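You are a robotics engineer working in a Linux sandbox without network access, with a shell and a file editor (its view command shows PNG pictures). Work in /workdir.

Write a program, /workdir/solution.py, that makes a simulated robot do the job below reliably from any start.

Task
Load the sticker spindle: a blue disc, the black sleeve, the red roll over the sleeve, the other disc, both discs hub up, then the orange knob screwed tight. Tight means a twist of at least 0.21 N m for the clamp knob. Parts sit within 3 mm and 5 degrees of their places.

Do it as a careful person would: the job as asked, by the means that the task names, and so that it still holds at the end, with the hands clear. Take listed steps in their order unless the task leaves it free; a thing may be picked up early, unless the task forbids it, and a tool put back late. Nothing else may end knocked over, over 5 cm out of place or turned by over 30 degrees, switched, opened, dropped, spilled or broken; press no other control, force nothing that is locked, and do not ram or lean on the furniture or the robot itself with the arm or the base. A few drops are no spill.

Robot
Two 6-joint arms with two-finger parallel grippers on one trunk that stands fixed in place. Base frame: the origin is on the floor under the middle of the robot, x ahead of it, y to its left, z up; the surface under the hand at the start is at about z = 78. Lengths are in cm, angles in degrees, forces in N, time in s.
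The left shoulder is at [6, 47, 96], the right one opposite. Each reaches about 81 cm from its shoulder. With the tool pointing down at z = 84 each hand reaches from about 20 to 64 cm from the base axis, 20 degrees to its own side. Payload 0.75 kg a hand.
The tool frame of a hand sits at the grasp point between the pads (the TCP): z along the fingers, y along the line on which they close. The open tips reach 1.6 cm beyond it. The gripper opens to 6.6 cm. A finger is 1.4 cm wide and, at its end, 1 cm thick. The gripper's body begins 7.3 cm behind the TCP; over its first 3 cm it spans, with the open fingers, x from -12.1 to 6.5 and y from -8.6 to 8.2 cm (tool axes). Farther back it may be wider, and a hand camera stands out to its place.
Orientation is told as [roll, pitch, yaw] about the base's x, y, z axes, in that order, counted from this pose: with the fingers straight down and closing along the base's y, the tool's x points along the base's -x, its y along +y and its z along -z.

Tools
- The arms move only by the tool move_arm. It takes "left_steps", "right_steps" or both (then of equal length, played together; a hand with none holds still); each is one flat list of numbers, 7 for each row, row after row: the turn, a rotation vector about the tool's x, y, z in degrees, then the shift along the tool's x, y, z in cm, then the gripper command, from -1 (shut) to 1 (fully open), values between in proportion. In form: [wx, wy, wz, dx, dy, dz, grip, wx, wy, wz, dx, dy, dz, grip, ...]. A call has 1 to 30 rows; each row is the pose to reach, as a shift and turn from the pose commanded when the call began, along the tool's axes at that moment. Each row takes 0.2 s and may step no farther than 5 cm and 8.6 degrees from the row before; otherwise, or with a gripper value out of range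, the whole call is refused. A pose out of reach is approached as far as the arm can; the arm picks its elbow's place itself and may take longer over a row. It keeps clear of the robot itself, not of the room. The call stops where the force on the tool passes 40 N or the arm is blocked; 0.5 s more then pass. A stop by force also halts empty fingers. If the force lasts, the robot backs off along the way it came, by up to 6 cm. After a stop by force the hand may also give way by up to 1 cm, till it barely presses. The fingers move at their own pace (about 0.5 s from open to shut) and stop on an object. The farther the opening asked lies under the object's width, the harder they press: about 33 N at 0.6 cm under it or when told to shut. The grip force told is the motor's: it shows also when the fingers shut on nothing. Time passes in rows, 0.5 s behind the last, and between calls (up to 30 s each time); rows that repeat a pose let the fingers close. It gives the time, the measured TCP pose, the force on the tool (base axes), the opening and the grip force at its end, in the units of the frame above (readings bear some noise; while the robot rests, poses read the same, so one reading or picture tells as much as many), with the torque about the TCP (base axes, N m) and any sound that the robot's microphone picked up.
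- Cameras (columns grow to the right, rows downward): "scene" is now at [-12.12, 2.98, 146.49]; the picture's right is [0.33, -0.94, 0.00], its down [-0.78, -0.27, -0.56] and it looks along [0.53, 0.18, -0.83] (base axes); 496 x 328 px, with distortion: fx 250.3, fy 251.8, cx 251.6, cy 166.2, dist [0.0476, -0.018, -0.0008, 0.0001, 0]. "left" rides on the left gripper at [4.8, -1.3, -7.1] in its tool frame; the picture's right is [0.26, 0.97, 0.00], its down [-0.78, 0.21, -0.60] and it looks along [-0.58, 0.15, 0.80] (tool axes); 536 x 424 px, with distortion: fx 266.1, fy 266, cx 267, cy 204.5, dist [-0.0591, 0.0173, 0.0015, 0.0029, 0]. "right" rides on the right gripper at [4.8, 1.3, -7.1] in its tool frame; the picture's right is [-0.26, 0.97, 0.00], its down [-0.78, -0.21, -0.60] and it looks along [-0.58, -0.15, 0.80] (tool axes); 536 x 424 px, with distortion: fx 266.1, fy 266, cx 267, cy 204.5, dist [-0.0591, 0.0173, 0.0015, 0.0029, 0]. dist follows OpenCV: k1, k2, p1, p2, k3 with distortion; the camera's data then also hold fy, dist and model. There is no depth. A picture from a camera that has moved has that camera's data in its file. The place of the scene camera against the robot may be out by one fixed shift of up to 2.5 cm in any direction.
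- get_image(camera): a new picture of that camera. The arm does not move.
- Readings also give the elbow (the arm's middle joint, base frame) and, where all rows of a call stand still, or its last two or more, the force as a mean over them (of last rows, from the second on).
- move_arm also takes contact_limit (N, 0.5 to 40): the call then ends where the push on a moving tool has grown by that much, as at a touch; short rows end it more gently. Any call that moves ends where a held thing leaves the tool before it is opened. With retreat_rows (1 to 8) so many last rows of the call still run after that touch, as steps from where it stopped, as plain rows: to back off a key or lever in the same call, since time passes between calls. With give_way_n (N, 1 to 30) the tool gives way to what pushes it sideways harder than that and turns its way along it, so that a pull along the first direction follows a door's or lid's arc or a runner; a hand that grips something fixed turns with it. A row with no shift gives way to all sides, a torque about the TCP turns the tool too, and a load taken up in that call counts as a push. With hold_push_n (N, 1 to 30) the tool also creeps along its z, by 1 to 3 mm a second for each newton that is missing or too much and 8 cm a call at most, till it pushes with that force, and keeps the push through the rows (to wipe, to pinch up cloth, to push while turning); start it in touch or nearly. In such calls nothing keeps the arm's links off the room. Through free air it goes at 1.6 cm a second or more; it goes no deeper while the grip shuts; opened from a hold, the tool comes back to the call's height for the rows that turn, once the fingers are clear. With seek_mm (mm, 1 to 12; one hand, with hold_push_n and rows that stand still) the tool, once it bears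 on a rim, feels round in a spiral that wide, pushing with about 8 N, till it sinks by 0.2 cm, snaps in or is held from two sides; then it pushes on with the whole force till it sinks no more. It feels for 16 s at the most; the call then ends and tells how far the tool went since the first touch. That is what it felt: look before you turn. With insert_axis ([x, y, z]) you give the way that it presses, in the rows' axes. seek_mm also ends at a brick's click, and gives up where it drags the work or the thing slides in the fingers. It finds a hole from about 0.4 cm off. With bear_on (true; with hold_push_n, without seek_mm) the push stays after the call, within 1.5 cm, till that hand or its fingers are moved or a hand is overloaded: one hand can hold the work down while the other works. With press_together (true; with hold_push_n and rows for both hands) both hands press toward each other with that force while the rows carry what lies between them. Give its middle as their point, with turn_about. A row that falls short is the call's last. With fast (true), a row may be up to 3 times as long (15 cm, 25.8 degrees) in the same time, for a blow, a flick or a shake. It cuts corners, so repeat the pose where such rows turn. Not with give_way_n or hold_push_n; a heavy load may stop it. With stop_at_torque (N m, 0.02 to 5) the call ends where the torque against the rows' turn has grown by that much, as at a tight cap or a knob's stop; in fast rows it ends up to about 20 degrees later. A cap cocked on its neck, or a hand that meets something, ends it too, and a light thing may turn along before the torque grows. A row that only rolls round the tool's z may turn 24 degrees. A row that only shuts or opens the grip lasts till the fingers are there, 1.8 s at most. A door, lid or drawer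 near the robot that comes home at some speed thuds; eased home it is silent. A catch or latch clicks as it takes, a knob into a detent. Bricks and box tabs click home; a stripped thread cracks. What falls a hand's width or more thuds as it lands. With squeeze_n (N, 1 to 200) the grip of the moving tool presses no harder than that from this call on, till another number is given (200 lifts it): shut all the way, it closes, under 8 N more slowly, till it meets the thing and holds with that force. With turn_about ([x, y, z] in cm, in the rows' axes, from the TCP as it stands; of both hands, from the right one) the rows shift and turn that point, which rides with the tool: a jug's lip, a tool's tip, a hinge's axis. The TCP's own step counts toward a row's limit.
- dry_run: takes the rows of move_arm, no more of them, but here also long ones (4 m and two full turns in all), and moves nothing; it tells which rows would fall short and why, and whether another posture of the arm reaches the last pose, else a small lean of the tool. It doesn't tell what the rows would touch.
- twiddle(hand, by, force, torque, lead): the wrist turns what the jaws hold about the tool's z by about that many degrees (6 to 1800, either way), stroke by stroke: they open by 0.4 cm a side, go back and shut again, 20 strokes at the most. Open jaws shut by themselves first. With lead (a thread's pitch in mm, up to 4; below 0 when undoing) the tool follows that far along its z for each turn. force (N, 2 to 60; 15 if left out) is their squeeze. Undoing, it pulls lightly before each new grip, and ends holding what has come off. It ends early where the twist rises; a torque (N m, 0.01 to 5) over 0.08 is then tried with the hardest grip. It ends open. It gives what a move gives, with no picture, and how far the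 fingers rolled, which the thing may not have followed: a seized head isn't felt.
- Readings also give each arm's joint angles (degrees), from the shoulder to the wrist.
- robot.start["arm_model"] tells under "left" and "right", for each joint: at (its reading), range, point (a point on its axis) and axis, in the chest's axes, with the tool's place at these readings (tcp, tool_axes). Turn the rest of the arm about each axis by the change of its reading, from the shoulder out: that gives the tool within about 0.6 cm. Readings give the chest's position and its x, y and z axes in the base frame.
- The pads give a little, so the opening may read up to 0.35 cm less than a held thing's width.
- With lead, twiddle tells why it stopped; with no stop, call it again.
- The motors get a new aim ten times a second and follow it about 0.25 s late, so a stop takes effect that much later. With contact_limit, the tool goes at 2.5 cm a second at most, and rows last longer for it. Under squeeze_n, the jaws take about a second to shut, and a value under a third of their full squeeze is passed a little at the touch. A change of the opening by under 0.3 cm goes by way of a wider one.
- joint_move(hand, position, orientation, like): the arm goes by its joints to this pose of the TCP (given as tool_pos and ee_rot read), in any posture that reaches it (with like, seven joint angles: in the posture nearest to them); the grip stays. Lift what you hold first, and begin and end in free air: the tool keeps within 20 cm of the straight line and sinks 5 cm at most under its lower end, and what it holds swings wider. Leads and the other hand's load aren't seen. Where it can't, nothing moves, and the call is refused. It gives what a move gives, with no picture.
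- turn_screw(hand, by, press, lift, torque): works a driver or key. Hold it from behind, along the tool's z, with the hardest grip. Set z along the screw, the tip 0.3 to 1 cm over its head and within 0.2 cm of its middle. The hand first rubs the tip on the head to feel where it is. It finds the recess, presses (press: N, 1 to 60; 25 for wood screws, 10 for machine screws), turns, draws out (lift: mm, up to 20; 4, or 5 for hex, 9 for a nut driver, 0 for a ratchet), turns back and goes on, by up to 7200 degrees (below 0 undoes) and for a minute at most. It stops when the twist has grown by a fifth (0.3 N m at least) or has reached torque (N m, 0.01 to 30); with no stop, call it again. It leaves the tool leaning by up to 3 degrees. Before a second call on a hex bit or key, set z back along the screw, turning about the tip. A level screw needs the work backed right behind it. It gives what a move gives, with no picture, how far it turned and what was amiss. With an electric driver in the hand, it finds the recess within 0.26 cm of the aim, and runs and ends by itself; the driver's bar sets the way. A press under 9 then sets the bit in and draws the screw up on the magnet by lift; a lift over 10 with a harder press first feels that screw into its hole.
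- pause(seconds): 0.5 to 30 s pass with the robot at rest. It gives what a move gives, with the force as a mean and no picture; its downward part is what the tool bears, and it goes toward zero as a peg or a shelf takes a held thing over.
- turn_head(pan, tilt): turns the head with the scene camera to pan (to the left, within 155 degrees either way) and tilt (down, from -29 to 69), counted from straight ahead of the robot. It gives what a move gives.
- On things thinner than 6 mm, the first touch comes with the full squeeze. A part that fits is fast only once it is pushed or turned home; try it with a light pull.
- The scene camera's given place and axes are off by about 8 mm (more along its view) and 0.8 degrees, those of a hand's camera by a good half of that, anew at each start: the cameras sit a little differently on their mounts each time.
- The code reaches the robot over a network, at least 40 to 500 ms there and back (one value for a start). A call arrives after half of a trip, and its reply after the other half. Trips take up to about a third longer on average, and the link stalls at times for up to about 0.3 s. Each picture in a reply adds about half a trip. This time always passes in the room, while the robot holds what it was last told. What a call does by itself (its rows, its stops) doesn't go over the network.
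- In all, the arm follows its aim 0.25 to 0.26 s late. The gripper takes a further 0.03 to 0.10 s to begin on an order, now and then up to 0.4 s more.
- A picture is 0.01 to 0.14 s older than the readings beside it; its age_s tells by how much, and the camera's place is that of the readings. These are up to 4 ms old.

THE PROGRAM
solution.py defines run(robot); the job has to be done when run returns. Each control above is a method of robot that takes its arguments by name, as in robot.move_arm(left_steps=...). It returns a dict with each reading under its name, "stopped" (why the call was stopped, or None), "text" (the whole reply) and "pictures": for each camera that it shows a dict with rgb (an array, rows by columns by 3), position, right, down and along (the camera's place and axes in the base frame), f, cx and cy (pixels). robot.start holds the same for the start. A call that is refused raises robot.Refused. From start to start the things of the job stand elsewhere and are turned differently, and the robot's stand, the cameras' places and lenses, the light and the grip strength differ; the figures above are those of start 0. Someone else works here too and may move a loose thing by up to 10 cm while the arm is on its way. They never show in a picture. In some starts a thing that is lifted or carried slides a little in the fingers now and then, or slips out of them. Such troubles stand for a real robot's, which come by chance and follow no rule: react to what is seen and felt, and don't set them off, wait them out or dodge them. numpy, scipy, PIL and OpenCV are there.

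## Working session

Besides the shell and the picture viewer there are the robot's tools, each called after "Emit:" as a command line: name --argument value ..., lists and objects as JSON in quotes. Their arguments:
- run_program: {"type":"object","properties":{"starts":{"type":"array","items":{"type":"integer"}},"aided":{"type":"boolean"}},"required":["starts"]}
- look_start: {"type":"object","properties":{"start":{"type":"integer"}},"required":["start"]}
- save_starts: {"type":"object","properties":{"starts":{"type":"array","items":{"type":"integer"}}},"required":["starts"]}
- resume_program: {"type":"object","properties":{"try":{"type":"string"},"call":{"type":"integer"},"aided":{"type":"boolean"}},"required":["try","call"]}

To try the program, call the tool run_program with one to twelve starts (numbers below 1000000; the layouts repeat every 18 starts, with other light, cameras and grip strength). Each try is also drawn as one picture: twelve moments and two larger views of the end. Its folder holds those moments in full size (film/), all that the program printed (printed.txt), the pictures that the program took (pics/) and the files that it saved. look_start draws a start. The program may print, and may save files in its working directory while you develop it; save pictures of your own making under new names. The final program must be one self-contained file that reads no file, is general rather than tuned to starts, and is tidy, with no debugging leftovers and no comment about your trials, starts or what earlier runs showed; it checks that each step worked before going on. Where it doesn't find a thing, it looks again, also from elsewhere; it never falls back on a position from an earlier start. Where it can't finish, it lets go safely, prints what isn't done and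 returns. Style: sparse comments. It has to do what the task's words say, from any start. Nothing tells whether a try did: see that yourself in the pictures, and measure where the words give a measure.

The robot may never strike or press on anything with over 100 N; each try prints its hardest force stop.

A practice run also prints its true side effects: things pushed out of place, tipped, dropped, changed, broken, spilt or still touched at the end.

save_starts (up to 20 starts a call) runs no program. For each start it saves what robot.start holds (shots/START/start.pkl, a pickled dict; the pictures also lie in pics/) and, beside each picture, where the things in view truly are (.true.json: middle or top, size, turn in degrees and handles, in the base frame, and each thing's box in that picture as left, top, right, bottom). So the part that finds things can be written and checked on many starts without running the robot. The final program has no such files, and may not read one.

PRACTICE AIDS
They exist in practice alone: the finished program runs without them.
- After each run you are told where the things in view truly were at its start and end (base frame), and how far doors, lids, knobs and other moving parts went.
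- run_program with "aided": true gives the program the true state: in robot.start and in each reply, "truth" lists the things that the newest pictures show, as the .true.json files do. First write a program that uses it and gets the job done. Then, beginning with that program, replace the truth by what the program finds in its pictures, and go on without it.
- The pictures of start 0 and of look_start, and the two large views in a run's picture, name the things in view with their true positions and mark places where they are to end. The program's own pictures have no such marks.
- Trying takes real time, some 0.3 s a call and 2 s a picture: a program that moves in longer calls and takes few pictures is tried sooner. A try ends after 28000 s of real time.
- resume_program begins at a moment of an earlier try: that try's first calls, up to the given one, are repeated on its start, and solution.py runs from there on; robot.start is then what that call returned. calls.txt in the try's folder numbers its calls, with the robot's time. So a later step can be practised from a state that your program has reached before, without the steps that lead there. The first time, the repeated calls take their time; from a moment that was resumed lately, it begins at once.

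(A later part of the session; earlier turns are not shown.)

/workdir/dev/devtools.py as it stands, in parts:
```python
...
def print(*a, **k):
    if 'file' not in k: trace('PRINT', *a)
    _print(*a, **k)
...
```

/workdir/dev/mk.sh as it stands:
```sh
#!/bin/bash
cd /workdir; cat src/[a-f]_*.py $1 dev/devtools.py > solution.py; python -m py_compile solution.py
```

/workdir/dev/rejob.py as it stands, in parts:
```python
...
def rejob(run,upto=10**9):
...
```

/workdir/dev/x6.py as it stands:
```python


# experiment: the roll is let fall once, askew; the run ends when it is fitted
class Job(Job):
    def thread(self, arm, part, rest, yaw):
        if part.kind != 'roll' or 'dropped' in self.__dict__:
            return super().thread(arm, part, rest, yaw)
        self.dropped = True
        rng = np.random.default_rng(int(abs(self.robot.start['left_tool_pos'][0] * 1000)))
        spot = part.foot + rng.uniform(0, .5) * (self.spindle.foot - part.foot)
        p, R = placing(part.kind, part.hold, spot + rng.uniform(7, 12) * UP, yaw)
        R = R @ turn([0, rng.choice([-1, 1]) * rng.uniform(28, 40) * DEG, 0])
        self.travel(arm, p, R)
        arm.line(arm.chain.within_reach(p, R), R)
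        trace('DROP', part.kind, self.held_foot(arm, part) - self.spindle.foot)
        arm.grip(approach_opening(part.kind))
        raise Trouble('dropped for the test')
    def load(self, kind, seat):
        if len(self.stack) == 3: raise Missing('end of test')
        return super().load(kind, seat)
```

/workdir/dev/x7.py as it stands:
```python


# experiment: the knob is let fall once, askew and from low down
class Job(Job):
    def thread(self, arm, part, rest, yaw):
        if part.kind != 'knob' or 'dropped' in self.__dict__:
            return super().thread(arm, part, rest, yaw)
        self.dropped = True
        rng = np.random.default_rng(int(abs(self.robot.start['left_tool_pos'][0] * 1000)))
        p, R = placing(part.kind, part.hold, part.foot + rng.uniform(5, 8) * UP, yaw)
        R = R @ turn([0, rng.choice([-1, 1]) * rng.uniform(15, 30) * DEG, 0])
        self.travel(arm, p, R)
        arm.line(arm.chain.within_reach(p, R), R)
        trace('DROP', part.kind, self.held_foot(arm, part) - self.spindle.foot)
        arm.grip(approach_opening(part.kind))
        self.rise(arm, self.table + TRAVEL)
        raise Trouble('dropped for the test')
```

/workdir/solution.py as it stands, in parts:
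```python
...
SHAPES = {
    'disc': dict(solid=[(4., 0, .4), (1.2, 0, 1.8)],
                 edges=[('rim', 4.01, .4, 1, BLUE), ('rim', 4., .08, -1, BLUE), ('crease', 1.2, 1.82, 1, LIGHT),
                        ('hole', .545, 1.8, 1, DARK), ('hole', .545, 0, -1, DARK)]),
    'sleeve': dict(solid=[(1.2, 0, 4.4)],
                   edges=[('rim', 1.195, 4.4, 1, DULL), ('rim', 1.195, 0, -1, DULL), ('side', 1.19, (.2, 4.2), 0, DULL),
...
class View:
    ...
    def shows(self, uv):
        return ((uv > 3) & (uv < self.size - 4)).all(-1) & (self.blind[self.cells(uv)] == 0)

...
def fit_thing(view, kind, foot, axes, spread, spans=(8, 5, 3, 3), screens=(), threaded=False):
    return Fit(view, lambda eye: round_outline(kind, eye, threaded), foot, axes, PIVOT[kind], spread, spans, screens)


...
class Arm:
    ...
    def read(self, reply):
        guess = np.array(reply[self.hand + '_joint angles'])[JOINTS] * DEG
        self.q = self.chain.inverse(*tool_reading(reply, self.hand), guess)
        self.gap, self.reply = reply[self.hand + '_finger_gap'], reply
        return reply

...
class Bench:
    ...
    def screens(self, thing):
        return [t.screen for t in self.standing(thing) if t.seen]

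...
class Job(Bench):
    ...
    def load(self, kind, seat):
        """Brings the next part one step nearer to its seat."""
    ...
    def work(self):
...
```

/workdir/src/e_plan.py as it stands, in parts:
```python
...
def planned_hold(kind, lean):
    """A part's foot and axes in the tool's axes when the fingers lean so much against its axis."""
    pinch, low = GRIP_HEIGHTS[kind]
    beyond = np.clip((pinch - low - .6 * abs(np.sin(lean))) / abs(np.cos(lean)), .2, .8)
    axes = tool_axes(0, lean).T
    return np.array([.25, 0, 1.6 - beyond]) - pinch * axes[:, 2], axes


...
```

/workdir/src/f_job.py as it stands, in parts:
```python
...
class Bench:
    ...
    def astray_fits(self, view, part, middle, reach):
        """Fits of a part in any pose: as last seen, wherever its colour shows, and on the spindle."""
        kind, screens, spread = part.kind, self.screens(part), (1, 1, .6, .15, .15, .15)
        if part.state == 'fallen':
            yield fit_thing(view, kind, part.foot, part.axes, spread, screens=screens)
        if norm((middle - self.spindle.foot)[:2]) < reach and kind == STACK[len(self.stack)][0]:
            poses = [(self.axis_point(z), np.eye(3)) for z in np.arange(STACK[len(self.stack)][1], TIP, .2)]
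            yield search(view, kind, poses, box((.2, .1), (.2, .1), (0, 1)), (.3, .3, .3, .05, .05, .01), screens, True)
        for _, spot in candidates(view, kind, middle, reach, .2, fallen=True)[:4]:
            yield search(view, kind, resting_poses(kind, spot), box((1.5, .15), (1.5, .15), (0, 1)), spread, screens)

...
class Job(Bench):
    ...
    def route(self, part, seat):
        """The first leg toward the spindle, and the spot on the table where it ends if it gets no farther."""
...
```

```bash
cd /workdir && cat > /tmp/t.py <<'E'
import sys; sys.path.insert(0,'/workdir/dev')
from rejob import *
np.set_printoptions(precision=2,suppress=True)
import pickle
for run,upto in (('031_start4',215),('031_start14',290)):
    d=glob.glob(f'/workdir/runs/{run}')[0]
    L=pickle.load(open(d+'/log.pkl','rb')); src=open(d+'/solution.py').read().split('\nimport pickle, time, traceback')[0]
    G={'trace':lambda *a,**k:None}
    class End(Exception): pass
    class R:
        Refused=KeyError; start=L[0][2]; i=0
        def __getattr__(s,n):
            def f(**k):
                R.i+=1
                if R.i>upto: raise End
                assert L[R.i][0]==n; return L[R.i][2]
            return f
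    exec(src,G)
    old=G['Bench'].astray_fits
    def new(self,view,part,middle,reach):
        for fit in old(self,view,part,middle,reach):
            if part.kind=='knob' and fit.quality>.6 and fit.cover>.5:
                o=G['fit_thing'](view,'knob',fit.origin+2.4*fit.axis,fit.axes*[1,-1,-1],(1,1,.6,.15,.15,.15),screens=self.screens(part))
                print(run,R.i,'q %.2f in %.2f m %.0f'%(fit.quality,fit.inner_quality,fit.matched),fit.axis,'| q %.2f in %.2f m %.0f'%(o.quality,o.inner_quality,o.matched),o.axis,o.origin)
            yield fit
    G['Bench'].astray_fits=new
    job=G['Job'](R())
    try: job.work()
    except End: pass
E
timeout 550 python /tmp/t.py
```

```text
Trying again: dropped for the test
031_start4 172 q 0.82 in 0.51 m 26 [0.04 0.76 0.65] | q 0.69 in 0.32 m 25 [-0.03 -0.77 -0.63] [50.14  1.17 80.18]
031_start4 176 q 0.84 in 1.00 m 37 [ 0.02  0.03 -1.  ] | q 0.87 in 1.00 m 46 [-0.03  0.01  1.  ] [50.46 -0.09 77.43]
031_start4 180 q 1.00 in 1.00 m 53 [ 0.03 -0.   -1.  ] | q 0.73 in 0.14 m 33 [-0.    0.01  1.  ] [50.54 -0.05 78.15]
031_start4 182 q 1.00 in 1.00 m 66 [ 0.03 -0.01 -1.  ] | q 0.71 in 0.24 m 46 [-0.02  0.    1.  ] [50.65 -0.04 77.75]
031_start4 205 q 0.86 in 1.00 m 24 [ 0.27  0.96 -0.07] | q 0.82 in 1.00 m 19 [-0.26 -0.96  0.03] [25.88  6.22 79.73]
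031_start4 209 q 0.72 in 0.27 m 51 [0.22 0.97 0.11] | q 0.84 in 0.58 m 63 [-0.23 -0.97 -0.03] [25.95  6.12 79.5 ]
031_start4 213 q 0.86 in 1.00 m 24 [ 0.25  0.97 -0.05] | q 0.87 in 1.00 m 20 [-0.25 -0.97  0.04] [25.86  6.19 79.59]
Trying again: dropped for the test
031_start14 180 q 1.00 in 1.00 m 50 [ 0.02  0.02 -1.  ] | q 0.74 in 0.16 m 30 [ 0.   -0.05  1.  ] [49.39 30.81 77.68]
031_start14 182 q 1.00 in 1.00 m 54 [ 0.04 -0.01 -1.  ] | q 0.73 in 0.15 m 32 [-0.03 -0.    1.  ] [49.5  30.73 77.6 ]
031_start14 184 q 1.00 in 1.00 m 65 [ 0.01 -0.   -1.  ] | q 0.80 in 0.50 m 47 [-0.06  0.04  1.  ] [49.52 30.62 77.47]
031_start14 203 q 1.00 in 1.00 m 22 [ 0.9  -0.42  0.05] | q 0.80 in 1.00 m 21 [-0.87  0.43 -0.24] [38.69 -0.43 79.29]
031_start14 206 q 0.98 in 1.00 m 35 [ 0.85 -0.53 -0.02] | q 0.86 in 1.00 m 31 [-0.86  0.51  0.05] [37.66  0.03 79.2 ]
031_start14 208 q 0.97 in 1.00 m 38 [ 0.87 -0.5  -0.02] | q 0.86 in 1.00 m 41 [-0.86  0.5   0.02] [37.8  -0.16 78.86]
031_start14 224 q 0.91 in 0.88 m 63 [ 0.87 -0.49 -0.02] | q 0.77 in 0.50 m 50 [-0.88  0.44  0.19] [38.31 -0.2  78.92]
031_start14 245 q 0.98 in 1.00 m 21 [ 0.83 -0.55  0.07] | q 0.81 in 1.00 m 21 [-0.85  0.5  -0.18] [38.12 12.73 79.21]
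031_start14 247 q 1.00 in 1.00 m 34 [ 0.87 -0.5   0.03] | q 0.78 in 1.00 m 32 [-0.85  0.49 -0.21] [38.05 12.76 79.56]
031_start14 249 q 0.98 in 1.00 m 45 [ 0.87 -0.49  0.01] | q 0.83 in 1.00 m 39 [-0.87  0.49 -0.05] [37.97 12.84 79.13]
031_start14 269 q 0.98 in 1.00 m 22 [ 0.51 -0.86  0.01] | q 0.66 in 1.00 m 18 [-0.49  0.87 -0.03] [37.07 -2.06 79.  ]
031_start14 274 q 0.96 in 0.92 m 70 [ 0.51 -0.86 -0.01] | q 0.68 in 0.19 m 49 [-0.53  0.84  0.07] [35.86 -1.52 79.27]
031_start14 278 q 0.98 in 1.00 m 27 [ 0.52 -0.86 -0.02] | q 0.82 in 1.00 m 18 [-0.52  0.85  0.01] [36.42 -2.01 79.16]
031_start14 282 q 0.60 in 1.00 m 30 [0.16 0.1  0.98] | q 0.57 in 1.00 m 23 [-0.19 -0.07 -0.98] [33.71  4.24 79.48]
031_start14 286 q 0.98 in 1.00 m 27 [ 0.49 -0.87 -0.01] | q 0.82 in 1.00 m 18 [-0.52  0.86  0.01] [36.36 -2.07 79.25]
031_start14 290 q 0.61 in 1.00 m 30 [-0.13  0.01  0.99] | q 0.62 in 1.00 m 24 [ 0.13 -0.07 -0.99] [33.19  3.64 79.64]
031_start14 290 q 0.61 in 1.00 m 30 [-0.14  0.01  0.99] | q 0.57 in 1.00 m 23 [ 0.13 -0.08 -0.99] [33.2   3.6  79.66]
```

```bash
cd /workdir && python - <<'E'
def sub(f,a,b):
    s=open(f).read(); assert s.count(a)==1,(f,a,s.count(a)); open(f,'w').write(s.replace(a,b))
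sub('src/f_job.py','''        """Fits of a part in any pose: as last seen, wherever its colour shows, and on the spindle."""''',
'''        """Fits of a part in any pose: as last seen, end for end, on the spindle, and wherever its colour shows."""''')
sub('src/f_job.py',"""            yield fit_thing(view, kind, part.foot, part.axes, spread, screens=screens)
""","""            yield fit_thing(view, kind, part.foot, part.axes, spread, screens=screens)
            far_end = part.foot + sum(SHAPES[kind]['solid'][0][1:]) * part.axes[:, 2]
            yield fit_thing(view, kind, far_end, part.axes * [1, -1, -1], spread, screens=screens)
""")
E
bash dev/mk.sh dev/x7.py && python -B -c "
import numpy as np
G={}; exec(open('solution.py').read(),G)
for k in ('knob','roll','disc'):
    print(k,[(round(l/G['DEG']),round(G['set_down_tilt'](k,l)/G['DEG']),round(2*min((G['set_down_tilt'](k,l)-G['standing_tilts'](k))**2),2)) for l in G['RIGHTING_LEANS']])
"; diff -r src_v6 src
```

```text
knob [(57, 10, np.float64(0.06)), (-43, -10, np.float64(0.06)), (137, 90, np.float64(4.93)), (-123, -90, np.float64(4.93)), (147, 100, np.float64(6.09)), (-133, -100, np.float64(6.09)), (90, 90, np.float64(4.93)), (-90, -90, np.float64(4.93)), (180, 180, np.float64(19.74))]
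roll [(57, 10, np.float64(0.06)), (-43, -10, np.float64(0.06)), (137, 170, np.float64(0.06)), (-123, -170, np.float64(0.06)), (147, 180, np.float64(0.0)), (-133, -180, np.float64(0.0)), (90, 90, np.float64(4.93)), (-90, -90, np.float64(4.93)), (180, 180, np.float64(0.0))]
disc [(57, 10, np.float64(0.06)), (-43, -10, np.float64(0.06)), (137, 90, np.float64(4.93)), (-123, -90, np.float64(4.93)), (147, 100, np.float64(6.09)), (-133, -100, np.float64(6.09)), (90, 90, np.float64(4.93)), (-90, -90, np.float64(4.93)), (180, 180, np.float64(19.74))]
diff -r src_v6/d_arm.py src/d_arm.py
22a23
>         self.mishaps = []
110a112
>             self.aim, self.lead = self.q.copy(), np.zeros(6)
diff -r src_v6/e_plan.py src/e_plan.py
52a53,56
> def standing_tilts(kind):
>     return np.array([0, np.pi, -np.pi] if kind in ('sleeve', 'roll') else [0.])
> 
> 
55,56c59
<     ends = (0, np.pi, -np.pi) if kind in ('sleeve', 'roll') else (0,)
<     for rest in ends + (np.copysign(np.pi / 2, lean),):
---
>     for rest in (*standing_tilts(kind), *np.copysign([np.pi / 2, np.pi], lean)):
166c169
<     """The cost of a tool pose in the room that it leaves round the hand and in the joints."""
---
>     """The cost of a tool pose in the room that it leaves round the hand and in the joints, and in past failures."""
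172c175,176
<     return 2 * max(2 - room, 0) ** 2 + .4 * max(10 - margin, 0) if margin > 4 else np.inf
---
>     failures = sum(norm(p - at) < 4 and norm(turn_vector(R.T @ axes)) < 25 * DEG for at, axes in arm.mishaps)
>     return 2 * max(2 - room, 0) ** 2 + .4 * max(10 - margin, 0) + failures ** 2 if margin > 4 else np.inf
diff -r src_v6/f_job.py src/f_job.py
9a10,11
> # the front of the plate that carries the arms
> PLATE = np.array([11.5, 0, 82]) + box((6, 1.5), (60, 1.5), (2, 2))
38c40
<         return np.vstack([t.cloud() for t in self.standing(*but)] + [self.map.cloud(self.table)])
---
>         return np.vstack([t.cloud() for t in self.standing(*but)] + [self.map.cloud(self.table), PLATE])
123c125
<             if fit.quality < .65 or fit.inner_quality < .35 or fit.cover < .45:
---
>             if fit.quality < (.88 if thing.toppled else .65) or fit.inner_quality < .35 or fit.cover < .45:
142c144
<         """Fits of a part in any pose: as last seen, wherever its colour shows, and on the spindle."""
---
>         """Fits of a part in any pose: as last seen, end for end, on the spindle, and wherever its colour shows."""
145a148,149
>             far_end = part.foot + sum(SHAPES[kind]['solid'][0][1:]) * part.axes[:, 2]
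>             yield fit_thing(view, kind, far_end, part.axes * [1, -1, -1], spread, screens=screens)
306c310
< RIGHTING_LEANS = np.array([57, -43, 137, -123, 147, -133, 90, -90]) * DEG
---
> RIGHTING_LEANS = np.array([57, -43, 137, -123, 147, -133, 90, -90, 180]) * DEG
321c325
<             least = 5 * np.sin(set_down_tilt(kind, lean)) ** 2 if toppled else 8 * lean ** 2
---
>             least = 2 * min((set_down_tilt(kind, lean) - standing_tilts(kind)) ** 2) if toppled else 8 * lean ** 2
387a392
>         planned = gripping(part.kind, part.foot, part.axes, lean, yaw)
389a395
>             arm.mishaps.append(planned)
439a446,447
>         if not upright:
>             arm.mishaps.append(arm.pose())
636a645
>         arm.mishaps.append(arm.pose())
```

```bash
cd /workdir && python - <<'E'
def sub(f,a,b):
    s=open(f).read(); assert s.count(a)==1,(f,a,s.count(a)); open(f,'w').write(s.replace(a,b))
sub('src/e_plan.py',"/ abs(np.cos(lean)), .2, .8)","/ abs(np.cos(lean)), .2, .8 if abs(lean) < 2 else .5)")
E
cat > /tmp/t2.py <<'E'
import sys; sys.path.insert(0,'/workdir/dev')
from rejob import *
np.set_printoptions(precision=2,suppress=True)
new=''.join(open(f).read() for f in sorted(glob.glob('/workdir/src/[a-f]_*.py')))
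for run,upto in (('031_start3',195),('029_start5',197)):
    job,G,L=rejob(run,upto)
    cls=G['Job']; G['trace']=print
    H={'trace':print}; exec(new,H)
    job.__class__=H['Job']
    for a in job.arms: a.mishaps=[]
    k=job.parts[-1]; print(k.state,k.foot,k.axes[:,2])
    try: job.route(k,9.37)
    except Exception as e: print('fail',e)
E
timeout 550 python /tmp/t2.py
```

```text
Trying again: dropped for the test
Trying again: there is no room to take the knob
Trying again: there is no room to take the knob
ended 196 
fallen [31.48 -0.43 79.78] [ 0.03  0.03 -1.  ]
route knob 24.50 left [180.  60. -75.] [28.    8.   77.89]
Trying again: dropped for the test
Trying again: there is no room to take the knob
Trying again: there is no room to take the knob
ended 198 
fallen [ 43.63 -13.56  79.83] [ 0.01  0.04 -1.  ]
fail there is no room to take the knob
```

```bash
cd /workdir && bash dev/mk.sh dev/x7.py && echo built
```

```text
built
```

Emit:
run_program --starts '[3,4,11,12,14,7,8,10,17,18]'

```text
start 3: the program ran to its end; ended at 613 s after 335 calls; force stops 0; side effects: none; picture: runs/032_start3/film.png
truly, at the start (base frame, cm): guide disc middle [34.1, 11.9, 78.9], turned -85.0 degrees; core sleeve middle [51.3, 7.3, 80.2], turned 89.0 degrees; sticker roll middle [35.0, -16.0, 80.8], turned -152.0 degrees; guide disc middle [46.5, 15.8, 78.9], turned -167.0 degrees; clamp knob middle [27.0, -6.6, 78.9], turned 104.0 degrees; parcel scale tare button middle [52.6, -20.0, 84.4], slid to -0.0 (shut 0.0, open 0.2); parcel scale middle [64.5, -14.0, 97.0], turned -90.0 degrees; rubber stamp middle [61.0, -41.0, 90.9], turned -80.0 degrees
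truly, at the end (base frame, cm): guide disc middle [37.2, -2.5, 80.3], turned -103.0 degrees; sticker roll middle [37.3, -2.5, 82.6], turned -137.0 degrees; guide disc middle [37.2, -2.5, 86.5], turned 166.0 degrees; clamp knob middle [37.2, -2.5, 88.3], turned 107.0 degrees; parcel scale tare button middle [52.6, -20.0, 84.4], slid to -0.0 (shut 0.0, open 0.2)
truly, parts that move: parcel scale tare button slides from 0 (shut) to 2 (open) mm: -0 at the start, -0 to -0 on the way, -0 at the end; feed key slides from 0 (shut) to 3 (open) mm: -0 at the start, -0 to -0 on the way, -0 at the end; mode dial turns from -40 (shut) to 40 (open) degrees: -40 at the start, -40 to -40 on the way, -40 at the end; undo key slides from 0 (shut) to 3 (open) mm: -0 at the start, -0 to -0 on the way, -0 at the end; printer lid turns from 0 (shut) to 105 (open) degrees: -0 at the start, -0 to -0 on the way, -0 at the end; print key slides from 0 (shut) to 3 (open) mm: -0 at the start, -0 to -0 on the way, -0 at the end
Trying again: dropped for the test
The spindle is loaded and the knob is tight.

start 4: the program ran to its end; ended at 975 s after 582 calls; force stops 0; side effects: none; picture: runs/032_start4/film.png
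truly, at the start (base frame, cm): guide disc middle [39.8, 24.5, 78.9], turned -92.0 degrees; core sleeve middle [37.1, -13.0, 80.2], turned -135.0 degrees; sticker roll middle [28.3, -16.2, 80.8], turned -28.0 degrees; guide disc middle [40.1, 12.5, 78.9], turned 107.0 degrees; clamp knob middle [48.6, 4.7, 78.9], turned 121.0 degrees; parcel scale tare button middle [52.6, -20.0, 84.4], slid to -0.0 (shut 0.0, open 0.2)
truly, at the end (base frame, cm): guide disc middle [37.2, -2.5, 86.5], turned -123.0 degrees; sticker roll middle [37.2, -2.5, 82.6], turned -28.0 degrees; guide disc middle [37.3, -2.5, 80.3], turned 92.0 degrees; clamp knob middle [37.2, -2.5, 88.3], turned -64.0 degrees; parcel scale tare button middle [52.6, -20.0, 84.4], slid to -0.0 (shut 0.0, open 0.2); rubber stamp middle [61.0, -41.0, 90.9], turned -80.0 degrees
truly, parts that move: parcel scale tare button slides from 0 (shut) to 2 (open) mm: -0 at the start, -0 to -0 on the way, -0 at the end; undo key slides from 0 (shut) to 3 (open) mm: -0 at the start, -0 to -0 on the way, -0 at the end; print key slides from 0 (shut) to 3 (open) mm: -0 at the start, -0 to -0 on the way, -0 at the end; mode dial turns from -40 (shut) to 40 (open) degrees: -40 at the start, -40 to -40 on the way, -40 at the end; feed key slides from 0 (shut) to 3 (open) mm: -0 at the start, -0 to -0 on the way, -0 at the end; printer lid turns from 0 (shut) to 105 (open) degrees: -0 at the start, -0 to -0 on the way, -0 at the end
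Trying again: dropped for the test
Trying again: there is no room to take the knob
The spindle is loaded and the knob is tight.

start 11: the program ran to its end; ended at 553 s after 336 calls; force stops 1, the hardest at 53 N; side effects: none; picture: runs/032_start11/film.png
truly, at the start (base frame, cm): guide disc middle [36.5, 16.4, 78.9], turned 154.0 degrees; core sleeve middle [51.2, 11.4, 80.2], turned 165.0 degrees; sticker roll middle [44.5, -8.3, 80.8], turned 27.0 degrees; guide disc middle [43.1, 30.2, 78.9], turned -163.0 degrees; clamp knob middle [36.7, -9.8, 78.9], turned -151.0 degrees; parcel scale tare button middle [57.6, -15.0, 84.4], slid to -0.0 (shut 0.0, open 0.2)
truly, at the end (base frame, cm): guide disc middle [42.2, 2.5, 80.3], turned 154.0 degrees; sticker roll middle [42.3, 2.6, 82.6], turned 44.0 degrees; guide disc middle [42.2, 2.5, 86.5], turned -179.0 degrees; clamp knob middle [42.2, 2.5, 88.3], turned 83.0 degrees
truly, parts that move: parcel scale tare button slides from 0 (shut) to 2 (open) mm: -0 at the start, -0 to -0 on the way, -0 at the end; mode dial turns from -40 (shut) to 40 (open) degrees: -40 at the start, -40 to -40 on the way, -40 at the end; feed key slides from 0 (shut) to 3 (open) mm: -0 at the start, -0 to -0 on the way, -0 at the end; undo key slides from 0 (shut) to 3 (open) mm: -0 at the start, -0 to -0 on the way, -0 at the end
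Trying again: dropped for the test
Trying again: the fingers missed the knob
The spindle is loaded and the knob is tight.

start 12: the program ran to its end; ended at 406 s after 269 calls; force stops 0; side effects: none; picture: runs/032_start12/film.png
truly, at the start (base frame, cm): guide disc middle [38.8, 20.9, 78.9], turned -160.0 degrees; core sleeve middle [32.8, 2.7, 80.2], turned -179.0 degrees; sticker roll middle [38.3, 9.0, 80.8], turned -6.0 degrees; guide disc middle [50.5, 13.0, 78.9], turned -1.0 degrees; clamp knob middle [46.2, -22.5, 78.9], turned -42.0 degrees; parcel scale tare button middle [57.6, -20.0, 84.4], slid to -0.0 (shut 0.0, open 0.2); parcel scale middle [69.5, -14.0, 97.0], turned -90.0 degrees
truly, at the end (base frame, cm): guide disc middle [42.2, -2.5, 86.5], turned -174.0 degrees; sticker roll middle [42.1, -2.5, 82.6], turned -20.0 degrees; guide disc middle [42.2, -2.5, 80.3], turned -31.0 degrees; clamp knob middle [42.2, -2.5, 88.3], turned -158.0 degrees; parcel scale tare button middle [57.6, -20.0, 84.4], slid to -0.0 (shut 0.0, open 0.2)
truly, parts that move: parcel scale tare button slides from 0 (shut) to 2 (open) mm: -0 at the start, -0 to -0 on the way, -0 at the end; mode dial turns from -40 (shut) to 40 (open) degrees: -40 at the start, -40 to -40 on the way, -40 at the end; feed key slides from 0 (shut) to 3 (open) mm: -0 at the start, -0 to -0 on the way, -0 at the end; undo key slides from 0 (shut) to 3 (open) mm: -0 at the start, -0 to -0 on the way, -0 at the end; print key slides from 0 (shut) to 3 (open) mm: -0 at the start, -0 to -0 on the way, -0 at the end
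Trying again: dropped for the test
The spindle is loaded and the knob is tight.

start 14: the program ran to its end; ended at 1243 s after 652 calls; force stops 0; side effects: none; picture: runs/032_start14/film.png
truly, at the start (base frame, cm): guide disc middle [46.2, 22.7, 78.9], turned 69.0 degrees; core sleeve middle [37.1, 22.9, 80.2], turned 141.0 degrees; sticker roll middle [53.3, -4.8, 80.8], turned 79.0 degrees; guide disc middle [56.1, 35.3, 78.9], turned -164.0 degrees; clamp knob middle [56.1, 21.6, 78.9], turned 145.0 degrees; parcel scale tare button middle [62.6, -5.0, 84.4], slid to -0.0 (shut 0.0, open 0.2)
truly, at the end (base frame, cm): guide disc middle [47.2, 12.5, 80.3], turned 57.0 degrees; sticker roll middle [47.2, 12.5, 82.6], turned 71.0 degrees; guide disc middle [47.2, 12.5, 86.5], turned 170.0 degrees; clamp knob middle [47.2, 12.5, 88.3], turned 36.0 degrees
truly, parts that move: parcel scale tare button slides from 0 (shut) to 2 (open) mm: -0 at the start, -0 to -0 on the way, -0 at the end; undo key slides from 0 (shut) to 3 (open) mm: -0 at the start, -0 to -0 on the way, -0 at the end; mode dial turns from -40 (shut) to 40 (open) degrees: -40 at the start, -40 to -40 on the way, -40 at the end; print key slides from 0 (shut) to 3 (open) mm: -0 at the start, -0 to -0 on the way, -0 at the end; terminal power switch turns from -12 (shut) to 12 (open) degrees: 12 at the start, 12 to 12 on the way, 12 at the end; feed key slides from 0 (shut) to 3 (open) mm: -0 at the start, -0 to -0 on the way, -0 at the end
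Trying again: dropped for the test
Trying again: the fingers met something above the knob
Trying again: the fingers met something above the knob
The spindle is loaded and the knob is tight.

start 7: the program ran to its end; ended at 505 s after 272 calls; force stops 0; side effects: none; picture: runs/032_start7/film.png
truly, at the start (base frame, cm): guide disc middle [34.9, 5.0, 78.9], turned 94.0 degrees; core sleeve middle [34.1, -6.7, 80.2], turned -99.0 degrees; sticker roll middle [39.0, -24.3, 80.8], turned -37.0 degrees; guide disc middle [50.5, 10.1, 78.9], turned -58.0 degrees; clamp knob middle [50.2, -9.3, 78.9], turned 38.0 degrees; parcel scale tare button middle [57.6, -25.0, 84.4], slid to -0.0 (shut 0.0, open 0.2)
truly, at the end (base frame, cm): guide disc middle [42.2, -7.6, 80.3], turned 77.0 degrees; sticker roll middle [42.2, -7.6, 82.6], turned -22.0 degrees; guide disc middle [42.2, -7.6, 86.5], turned -73.0 degrees; clamp knob middle [42.2, -7.5, 88.3], turned -166.0 degrees; parcel scale tare button middle [57.6, -25.0, 84.4], slid to -0.0 (shut 0.0, open 0.2)
truly, parts that move: parcel scale tare button slides from 0 (shut) to 2 (open) mm: -0 at the start, -0 to -0 on the way, -0 at the end; mode dial turns from -40 (shut) to 40 (open) degrees: -40 at the start, -40 to -40 on the way, -40 at the end; undo key slides from 0 (shut) to 3 (open) mm: -0 at the start, -0 to -0 on the way, -0 at the end; feed key slides from 0 (shut) to 3 (open) mm: -0 at the start, -0 to -0 on the way, -0 at the end; print key slides from 0 (shut) to 3 (open) mm: -0 at the start, -0 to -0 on the way, -0 at the end
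Trying again: dropped for the test
The spindle is loaded and the knob is tight.

start 8: the program ran to its end; ended at 431 s after 271 calls; force stops 0; side effects: none; picture: runs/032_start8/film.png
truly, at the start (base frame, cm): guide disc middle [36.4, 13.2, 78.9], turned -159.0 degrees; core sleeve middle [48.6, -3.5, 80.2], turned 93.0 degrees; sticker roll middle [49.4, -20.9, 80.8], turned -94.0 degrees; guide disc middle [49.3, 7.0, 78.9], turned -127.0 degrees; clamp knob middle [36.3, -2.9, 78.9], turned -52.0 degrees; parcel scale tare button middle [57.6, -25.0, 84.4], slid to -0.0 (shut 0.0, open 0.2); parcel scale middle [69.5, -19.0, 97.0], turned -90.0 degrees
truly, at the end (base frame, cm): guide disc middle [42.2, -7.5, 86.5], turned -162.0 degrees; sticker roll middle [42.1, -7.5, 82.6], turned -60.0 degrees; guide disc middle [42.2, -7.5, 80.3], turned -137.0 degrees; clamp knob middle [42.2, -7.5, 88.3], turned 93.0 degrees; parcel scale tare button middle [57.6, -25.0, 84.4], slid to -0.0 (shut 0.0, open 0.2)
truly, parts that move: parcel scale tare button slides from 0 (shut) to 2 (open) mm: -0 at the start, -0 to -0 on the way, -0 at the end; mode dial turns from -40 (shut) to 40 (open) degrees: -40 at the start, -40 to -40 on the way, -40 at the end; undo key slides from 0 (shut) to 3 (open) mm: -0 at the start, -0 to -0 on the way, -0 at the end; feed key slides from 0 (shut) to 3 (open) mm: -0 at the start, -0 to -0 on the way, -0 at the end
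Trying again: dropped for the test
The spindle is loaded and the knob is tight.

start 10: the program ran to its end; ended at 406 s after 269 calls; force stops 0; side effects: none; picture: runs/032_start10/film.png
truly, at the start (base frame, cm): guide disc middle [28.9, -4.4, 78.9], turned -10.0 degrees; core sleeve middle [45.3, -8.3, 80.2], turned 178.0 degrees; sticker roll middle [53.3, -5.4, 80.8], turned -26.0 degrees; guide disc middle [34.9, 13.1, 78.9], turned 91.0 degrees; clamp knob middle [31.7, -21.3, 78.9], turned -68.0 degrees; parcel scale tare button middle [52.6, -30.0, 84.4], slid to -0.0 (shut 0.0, open 0.2); parcel scale middle [64.5, -24.0, 97.0], turned -90.0 degrees
truly, at the end (base frame, cm): guide disc middle [37.2, -12.5, 80.3], turned -25.0 degrees; core sleeve middle [37.2, -12.5, 83.4], turned 180.0 degrees; sticker roll middle [37.3, -12.4, 82.6], turned -26.0 degrees; guide disc middle [37.2, -12.5, 86.5], turned 76.0 degrees; clamp knob middle [37.2, -12.5, 88.3], turned -156.0 degrees; parcel scale tare button middle [52.6, -30.0, 84.4], slid to -0.0 (shut 0.0, open 0.2)
truly, parts that move: parcel scale tare button slides from 0 (shut) to 2 (open) mm: -0 at the start, -0 to -0 on the way, -0 at the end; mode dial turns from -40 (shut) to 40 (open) degrees: -40 at the start, -40 to -40 on the way, -40 at the end; undo key slides from 0 (shut) to 3 (open) mm: -0 at the start, -0 to -0 on the way, -0 at the end; printer lid turns from 0 (shut) to 105 (open) degrees: -0 at the start, -0 to -0 on the way, -0 at the end; print key slides from 0 (shut) to 3 (open) mm: -0 at the start, -0 to -0 on the way, -0 at the end; feed key slides from 0 (shut) to 3 (open) mm: -0 at the start, -0 to -0 on the way, -0 at the end
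Trying again: dropped for the test
The spindle is loaded and the knob is tight.

start 17: the program ran to its end; ended at 459 s after 275 calls; force stops 0; side effects: none; picture: runs/032_start17/film.png
truly, at the start (base frame, cm): guide disc middle [30.4, 36.0, 78.9], turned 39.0 degrees; core sleeve middle [36.7, -5.6, 80.2], turned 167.0 degrees; sticker roll middle [43.5, 1.7, 80.8], turned 45.0 degrees; guide disc middle [43.2, 33.1, 78.9], turned -14.0 degrees; clamp knob middle [32.2, 3.1, 78.9], turned -10.0 degrees; parcel scale tare button middle [52.6, -5.0, 84.4], slid to -0.0 (shut 0.0, open 0.2); parcel scale middle [64.5, 1.0, 97.0], turned -90.0 degrees; rubber stamp middle [61.0, -26.0, 90.9], turned -80.0 degrees
truly, at the end (base frame, cm): guide disc middle [37.1, 12.5, 86.5], turned 27.0 degrees; sticker roll middle [37.2, 12.5, 82.6], turned 44.0 degrees; guide disc middle [37.2, 12.5, 80.3], turned -41.0 degrees; clamp knob middle [37.2, 12.5, 88.3], turned -127.0 degrees
truly, parts that move: parcel scale tare button slides from 0 (shut) to 2 (open) mm: -0 at the start, -0 to -0 on the way, -0 at the end; mode dial turns from -40 (shut) to 40 (open) degrees: -40 at the start, -40 to -40 on the way, -40 at the end; undo key slides from 0 (shut) to 3 (open) mm: -0 at the start, -0 to -0 on the way, -0 at the end; print key slides from 0 (shut) to 3 (open) mm: -0 at the start, -0 to -0 on the way, -0 at the end; feed key slides from 0 (shut) to 3 (open) mm: -0 at the start, -0 to -0 on the way, -0 at the end
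Trying again: dropped for the test
The spindle is loaded and the knob is tight.

start 18: the program ran to its end; ended at 594 s after 378 calls; force stops 0; side effects: none; picture: runs/032_start18/film.png
truly, at the start (base frame, cm): guide disc middle [40.4, 24.9, 78.9], turned -178.0 degrees; core sleeve middle [47.8, -9.0, 80.2], turned 129.0 degrees; sticker roll middle [36.0, -14.3, 80.8], turned 6.0 degrees; guide disc middle [38.1, 13.0, 78.9], turned -90.0 degrees; clamp knob middle [32.7, 2.1, 78.9], turned 160.0 degrees; parcel scale tare button middle [57.6, -15.0, 84.4], slid to -0.0 (shut 0.0, open 0.2)
truly, at the end (base frame, cm): guide disc middle [42.3, 2.5, 86.5], turned 170.0 degrees; sticker roll middle [42.2, 2.5, 82.6], turned 15.0 degrees; guide disc middle [42.2, 2.5, 80.3], turned -90.0 degrees; clamp knob middle [42.2, 2.5, 88.3], turned 173.0 degrees
truly, parts that move: parcel scale tare button slides from 0 (shut) to 2 (open) mm: -0 at the start, -0 to -0 on the way, -0 at the end
Trying again: dropped for the test
The spindle is loaded and the knob is tight.
```

```bash
cd /workdir && bash dev/mk.sh dev/x6.py; for d in $(ls -d runs/032_* | sort -V); do echo "== $d unwinds $(grep -c UNWIND $d/trace.txt)"; sed -n '/DROP/,$p' $d/trace.txt | grep -E "DROP|route|PRINT|AGAIN|passed its" | cut -c1-100 | head -18; done
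```

```text
== runs/032_start3 unwinds 0
[168 273] DROP knob [-10.05  -3.44   6.18]
[170 276] PRINT Trying again: dropped for the test
[174 282] route knob 6.34 left [137. -15. -60.] [38.    8.   77.89]
[201 343] route knob 5.22 left [ 90.   0. -60.] [26.   8.  77.9]
[223 383] route knob 5.54 right [57. 15. 90.] [28.   -8.   77.89]
[251 445] route knob 0.00 right [ 0. 60. 60.] None
[335 613] PRINT The spindle is loaded and the knob is tight.
== runs/032_start4 unwinds 0
[171 227] DROP knob [11.85  6.42  7.76]
[173 230] PRINT Trying again: dropped for the test
[177 234] PRINT Trying again: there is no room to take the knob
[180 238] route knob 8.12 left [ 147. -135.  -90.] [28.    8.   78.05]
[206 291] route knob 5.05 left [ 90.   0. -75.] [28.    8.   78.05]
[229 329] route knob 6.09 left [ 90.   0. -30.] [28.    8.   78.05]
[252 367] route knob 6.19 left [  90.    0. -105.] [28.    8.   78.04]
[274 404] route knob 1.29 left [ -43. -180.  -30.] [30.   14.   78.03]
[278 417] AGAIN knob
[278 417] route knob 5.11 right [ -90. -180.   75.] [ 28. -10.  78.]
[305 465] route knob 5.97 right [ -90. -180.   45.] [ 34.   -14.    78.01]
[328 501] route knob 5.99 right [ -90. -180.   45.] [26.   -6.   78.01]
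[351 536] route knob 6.71 right [ -90. -180.   90.] [26.  6. 78.]
[375 578] route knob 6.77 right [ -90. -180.   15.] [ 28. -12.  78.]
[400 626] route knob 6.24 right [-123.  165.  -45.] [ 28.   -12.    78.01]
[426 672] route knob 5.47 right [137.   0.  75.] [ 34.   -12.    77.97]
[449 722] route knob 5.13 right [90.  0. 15.] [ 30.   -14.    77.97]
[472 762] route knob 6.22 right [ -90. -180.   30.] [26.    6.   77.97]
== runs/032_start7 unwinds 0
[171 302] DROP knob [ 2.5  -6.61  7.98]
[174 307] PRINT Trying again: dropped for the test
[178 312] route knob 0.58 right [  6. 105.  45.] None
[272 504] PRINT The spindle is loaded and the knob is tight.
== runs/032_start8 unwinds 0
[180 268] DROP knob [-5.49  5.2   8.34]
[182 271] PRINT Trying again: dropped for the test
[186 277] route knob 1.08 right [  6. -45.  45.] None
[271 430] PRINT The spindle is loaded and the knob is tight.
== runs/032_start10 unwinds 0
[171 233] DROP knob [-10.62 -14.77   7.25]
[173 236] PRINT Trying again: dropped for the test
[177 240] route knob 0.01 right [ 0. 45. 45.] None
[269 406] PRINT The spindle is loaded and the knob is tight.
== runs/032_start11 unwinds 0
[157 217] DROP knob [ -5.16 -11.62   6.51]
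[159 220] PRINT Trying again: dropped for the test
[163 226] route knob 7.18 right [ 18. -15.  60.] None
[168 240] AGAIN knob
[168 240] route knob 22.46 right [180. -60.  45.] [32.    0.   78.06]
[195 292] route knob 6.91 right [137.  90.  45.] [32. 10. 78.]
[224 353] route knob 0.86 left [ 57. -15. -30.] [34.   16.   77.99]
[235 373] STOP stopped in row 1 (left hand): the force on the tool passed its limit a ['stops so far
[235 373] PRINT Trying again: the fingers missed the knob
[238 378] route knob 1.31 left [ -43. -180. -120.] [32.    4.   77.99]
[243 391] AGAIN knob
[243 391] route knob 0.09 left [  6. -60. -45.] None
[336 553] PRINT The spindle is loaded and the knob is tight.
== runs/032_start12 unwinds 0
[171 238] DROP knob [  3.6  -20.46   7.06]
[173 241] PRINT Trying again: dropped for the test
[177 246] route knob 1.28 right [ 6. 90. 45.] None
[269 406] PRINT The spindle is loaded and the knob is tight.
== runs/032_start14 unwinds 1
[175 250] DROP knob [ 5.73 10.63  7.82]
[178 255] PRINT Trying again: dropped for the test
[182 259] route knob 5.46 left [137. -30. -30.] [36.    0.   77.75]
[186 270] AGAIN knob
[190 279] route knob 5.58 left [137. -60. -30.] [36.    0.   77.77]
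[215 330] route knob 2.35 right [ -43. -180.  135.] [38.   -4.   77.75]
[219 341] AGAIN knob
[223 352] route knob 3.64 right [57.  0. 30.] [36.    0.   77.76]
[233 370] AGAIN knob
[233 370] route knob 4.45 right [57.  0. 30.] [36.    0.   77.76]
[245 389] AGAIN knob
[245 389] route knob 4.12 right [ -43. -180.  135.] [38.   -4.   77.76]
[251 406] AGAIN knob
[255 416] route knob 4.98 left [ 90.   0. -60.] [36.    0.   77.79]
[282 464] route knob 1.18 right [57. 15. 30.] [36.    4.   77.81]
[287 479] AGAIN knob
[287 479] route knob 5.08 right [ -43. -180.  165.] [42.    0.   77.81]
[293 497] AGAIN knob
== runs/032_start17 unwinds 0
[179 265] DROP knob [-5.61 -8.34  6.99]
[182 269] PRINT Trying again: dropped for the test
[188 278] route knob 0.13 left [  0. -30. -45.] None
[275 459] PRINT The spindle is loaded and the knob is tight.
== runs/032_start18 unwinds 0
[170 236] DROP knob [-9.99  0.06  6.33]
[173 241] PRINT Trying again: dropped for the test
[177 245] route knob 6.89 left [137. -60. -30.] [40.   14.   77.93]
[203 299] route knob 5.54 left [ 90.   0. -45.] [40.   14.   77.84]
[225 334] route knob 5.95 left [ 90.   0. -45.] [32.   14.   77.83]
[247 369] route knob 5.99 left [ 90.   0. -75.] [32.   14.   77.83]
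[272 405] route knob 4.79 left [ 57.  15. -45.] [32.    4.   77.82]
[298 452] route knob 0.11 left [  6. -45. -45.] None
[378 594] PRINT The spindle is loaded and the knob is tight.
```

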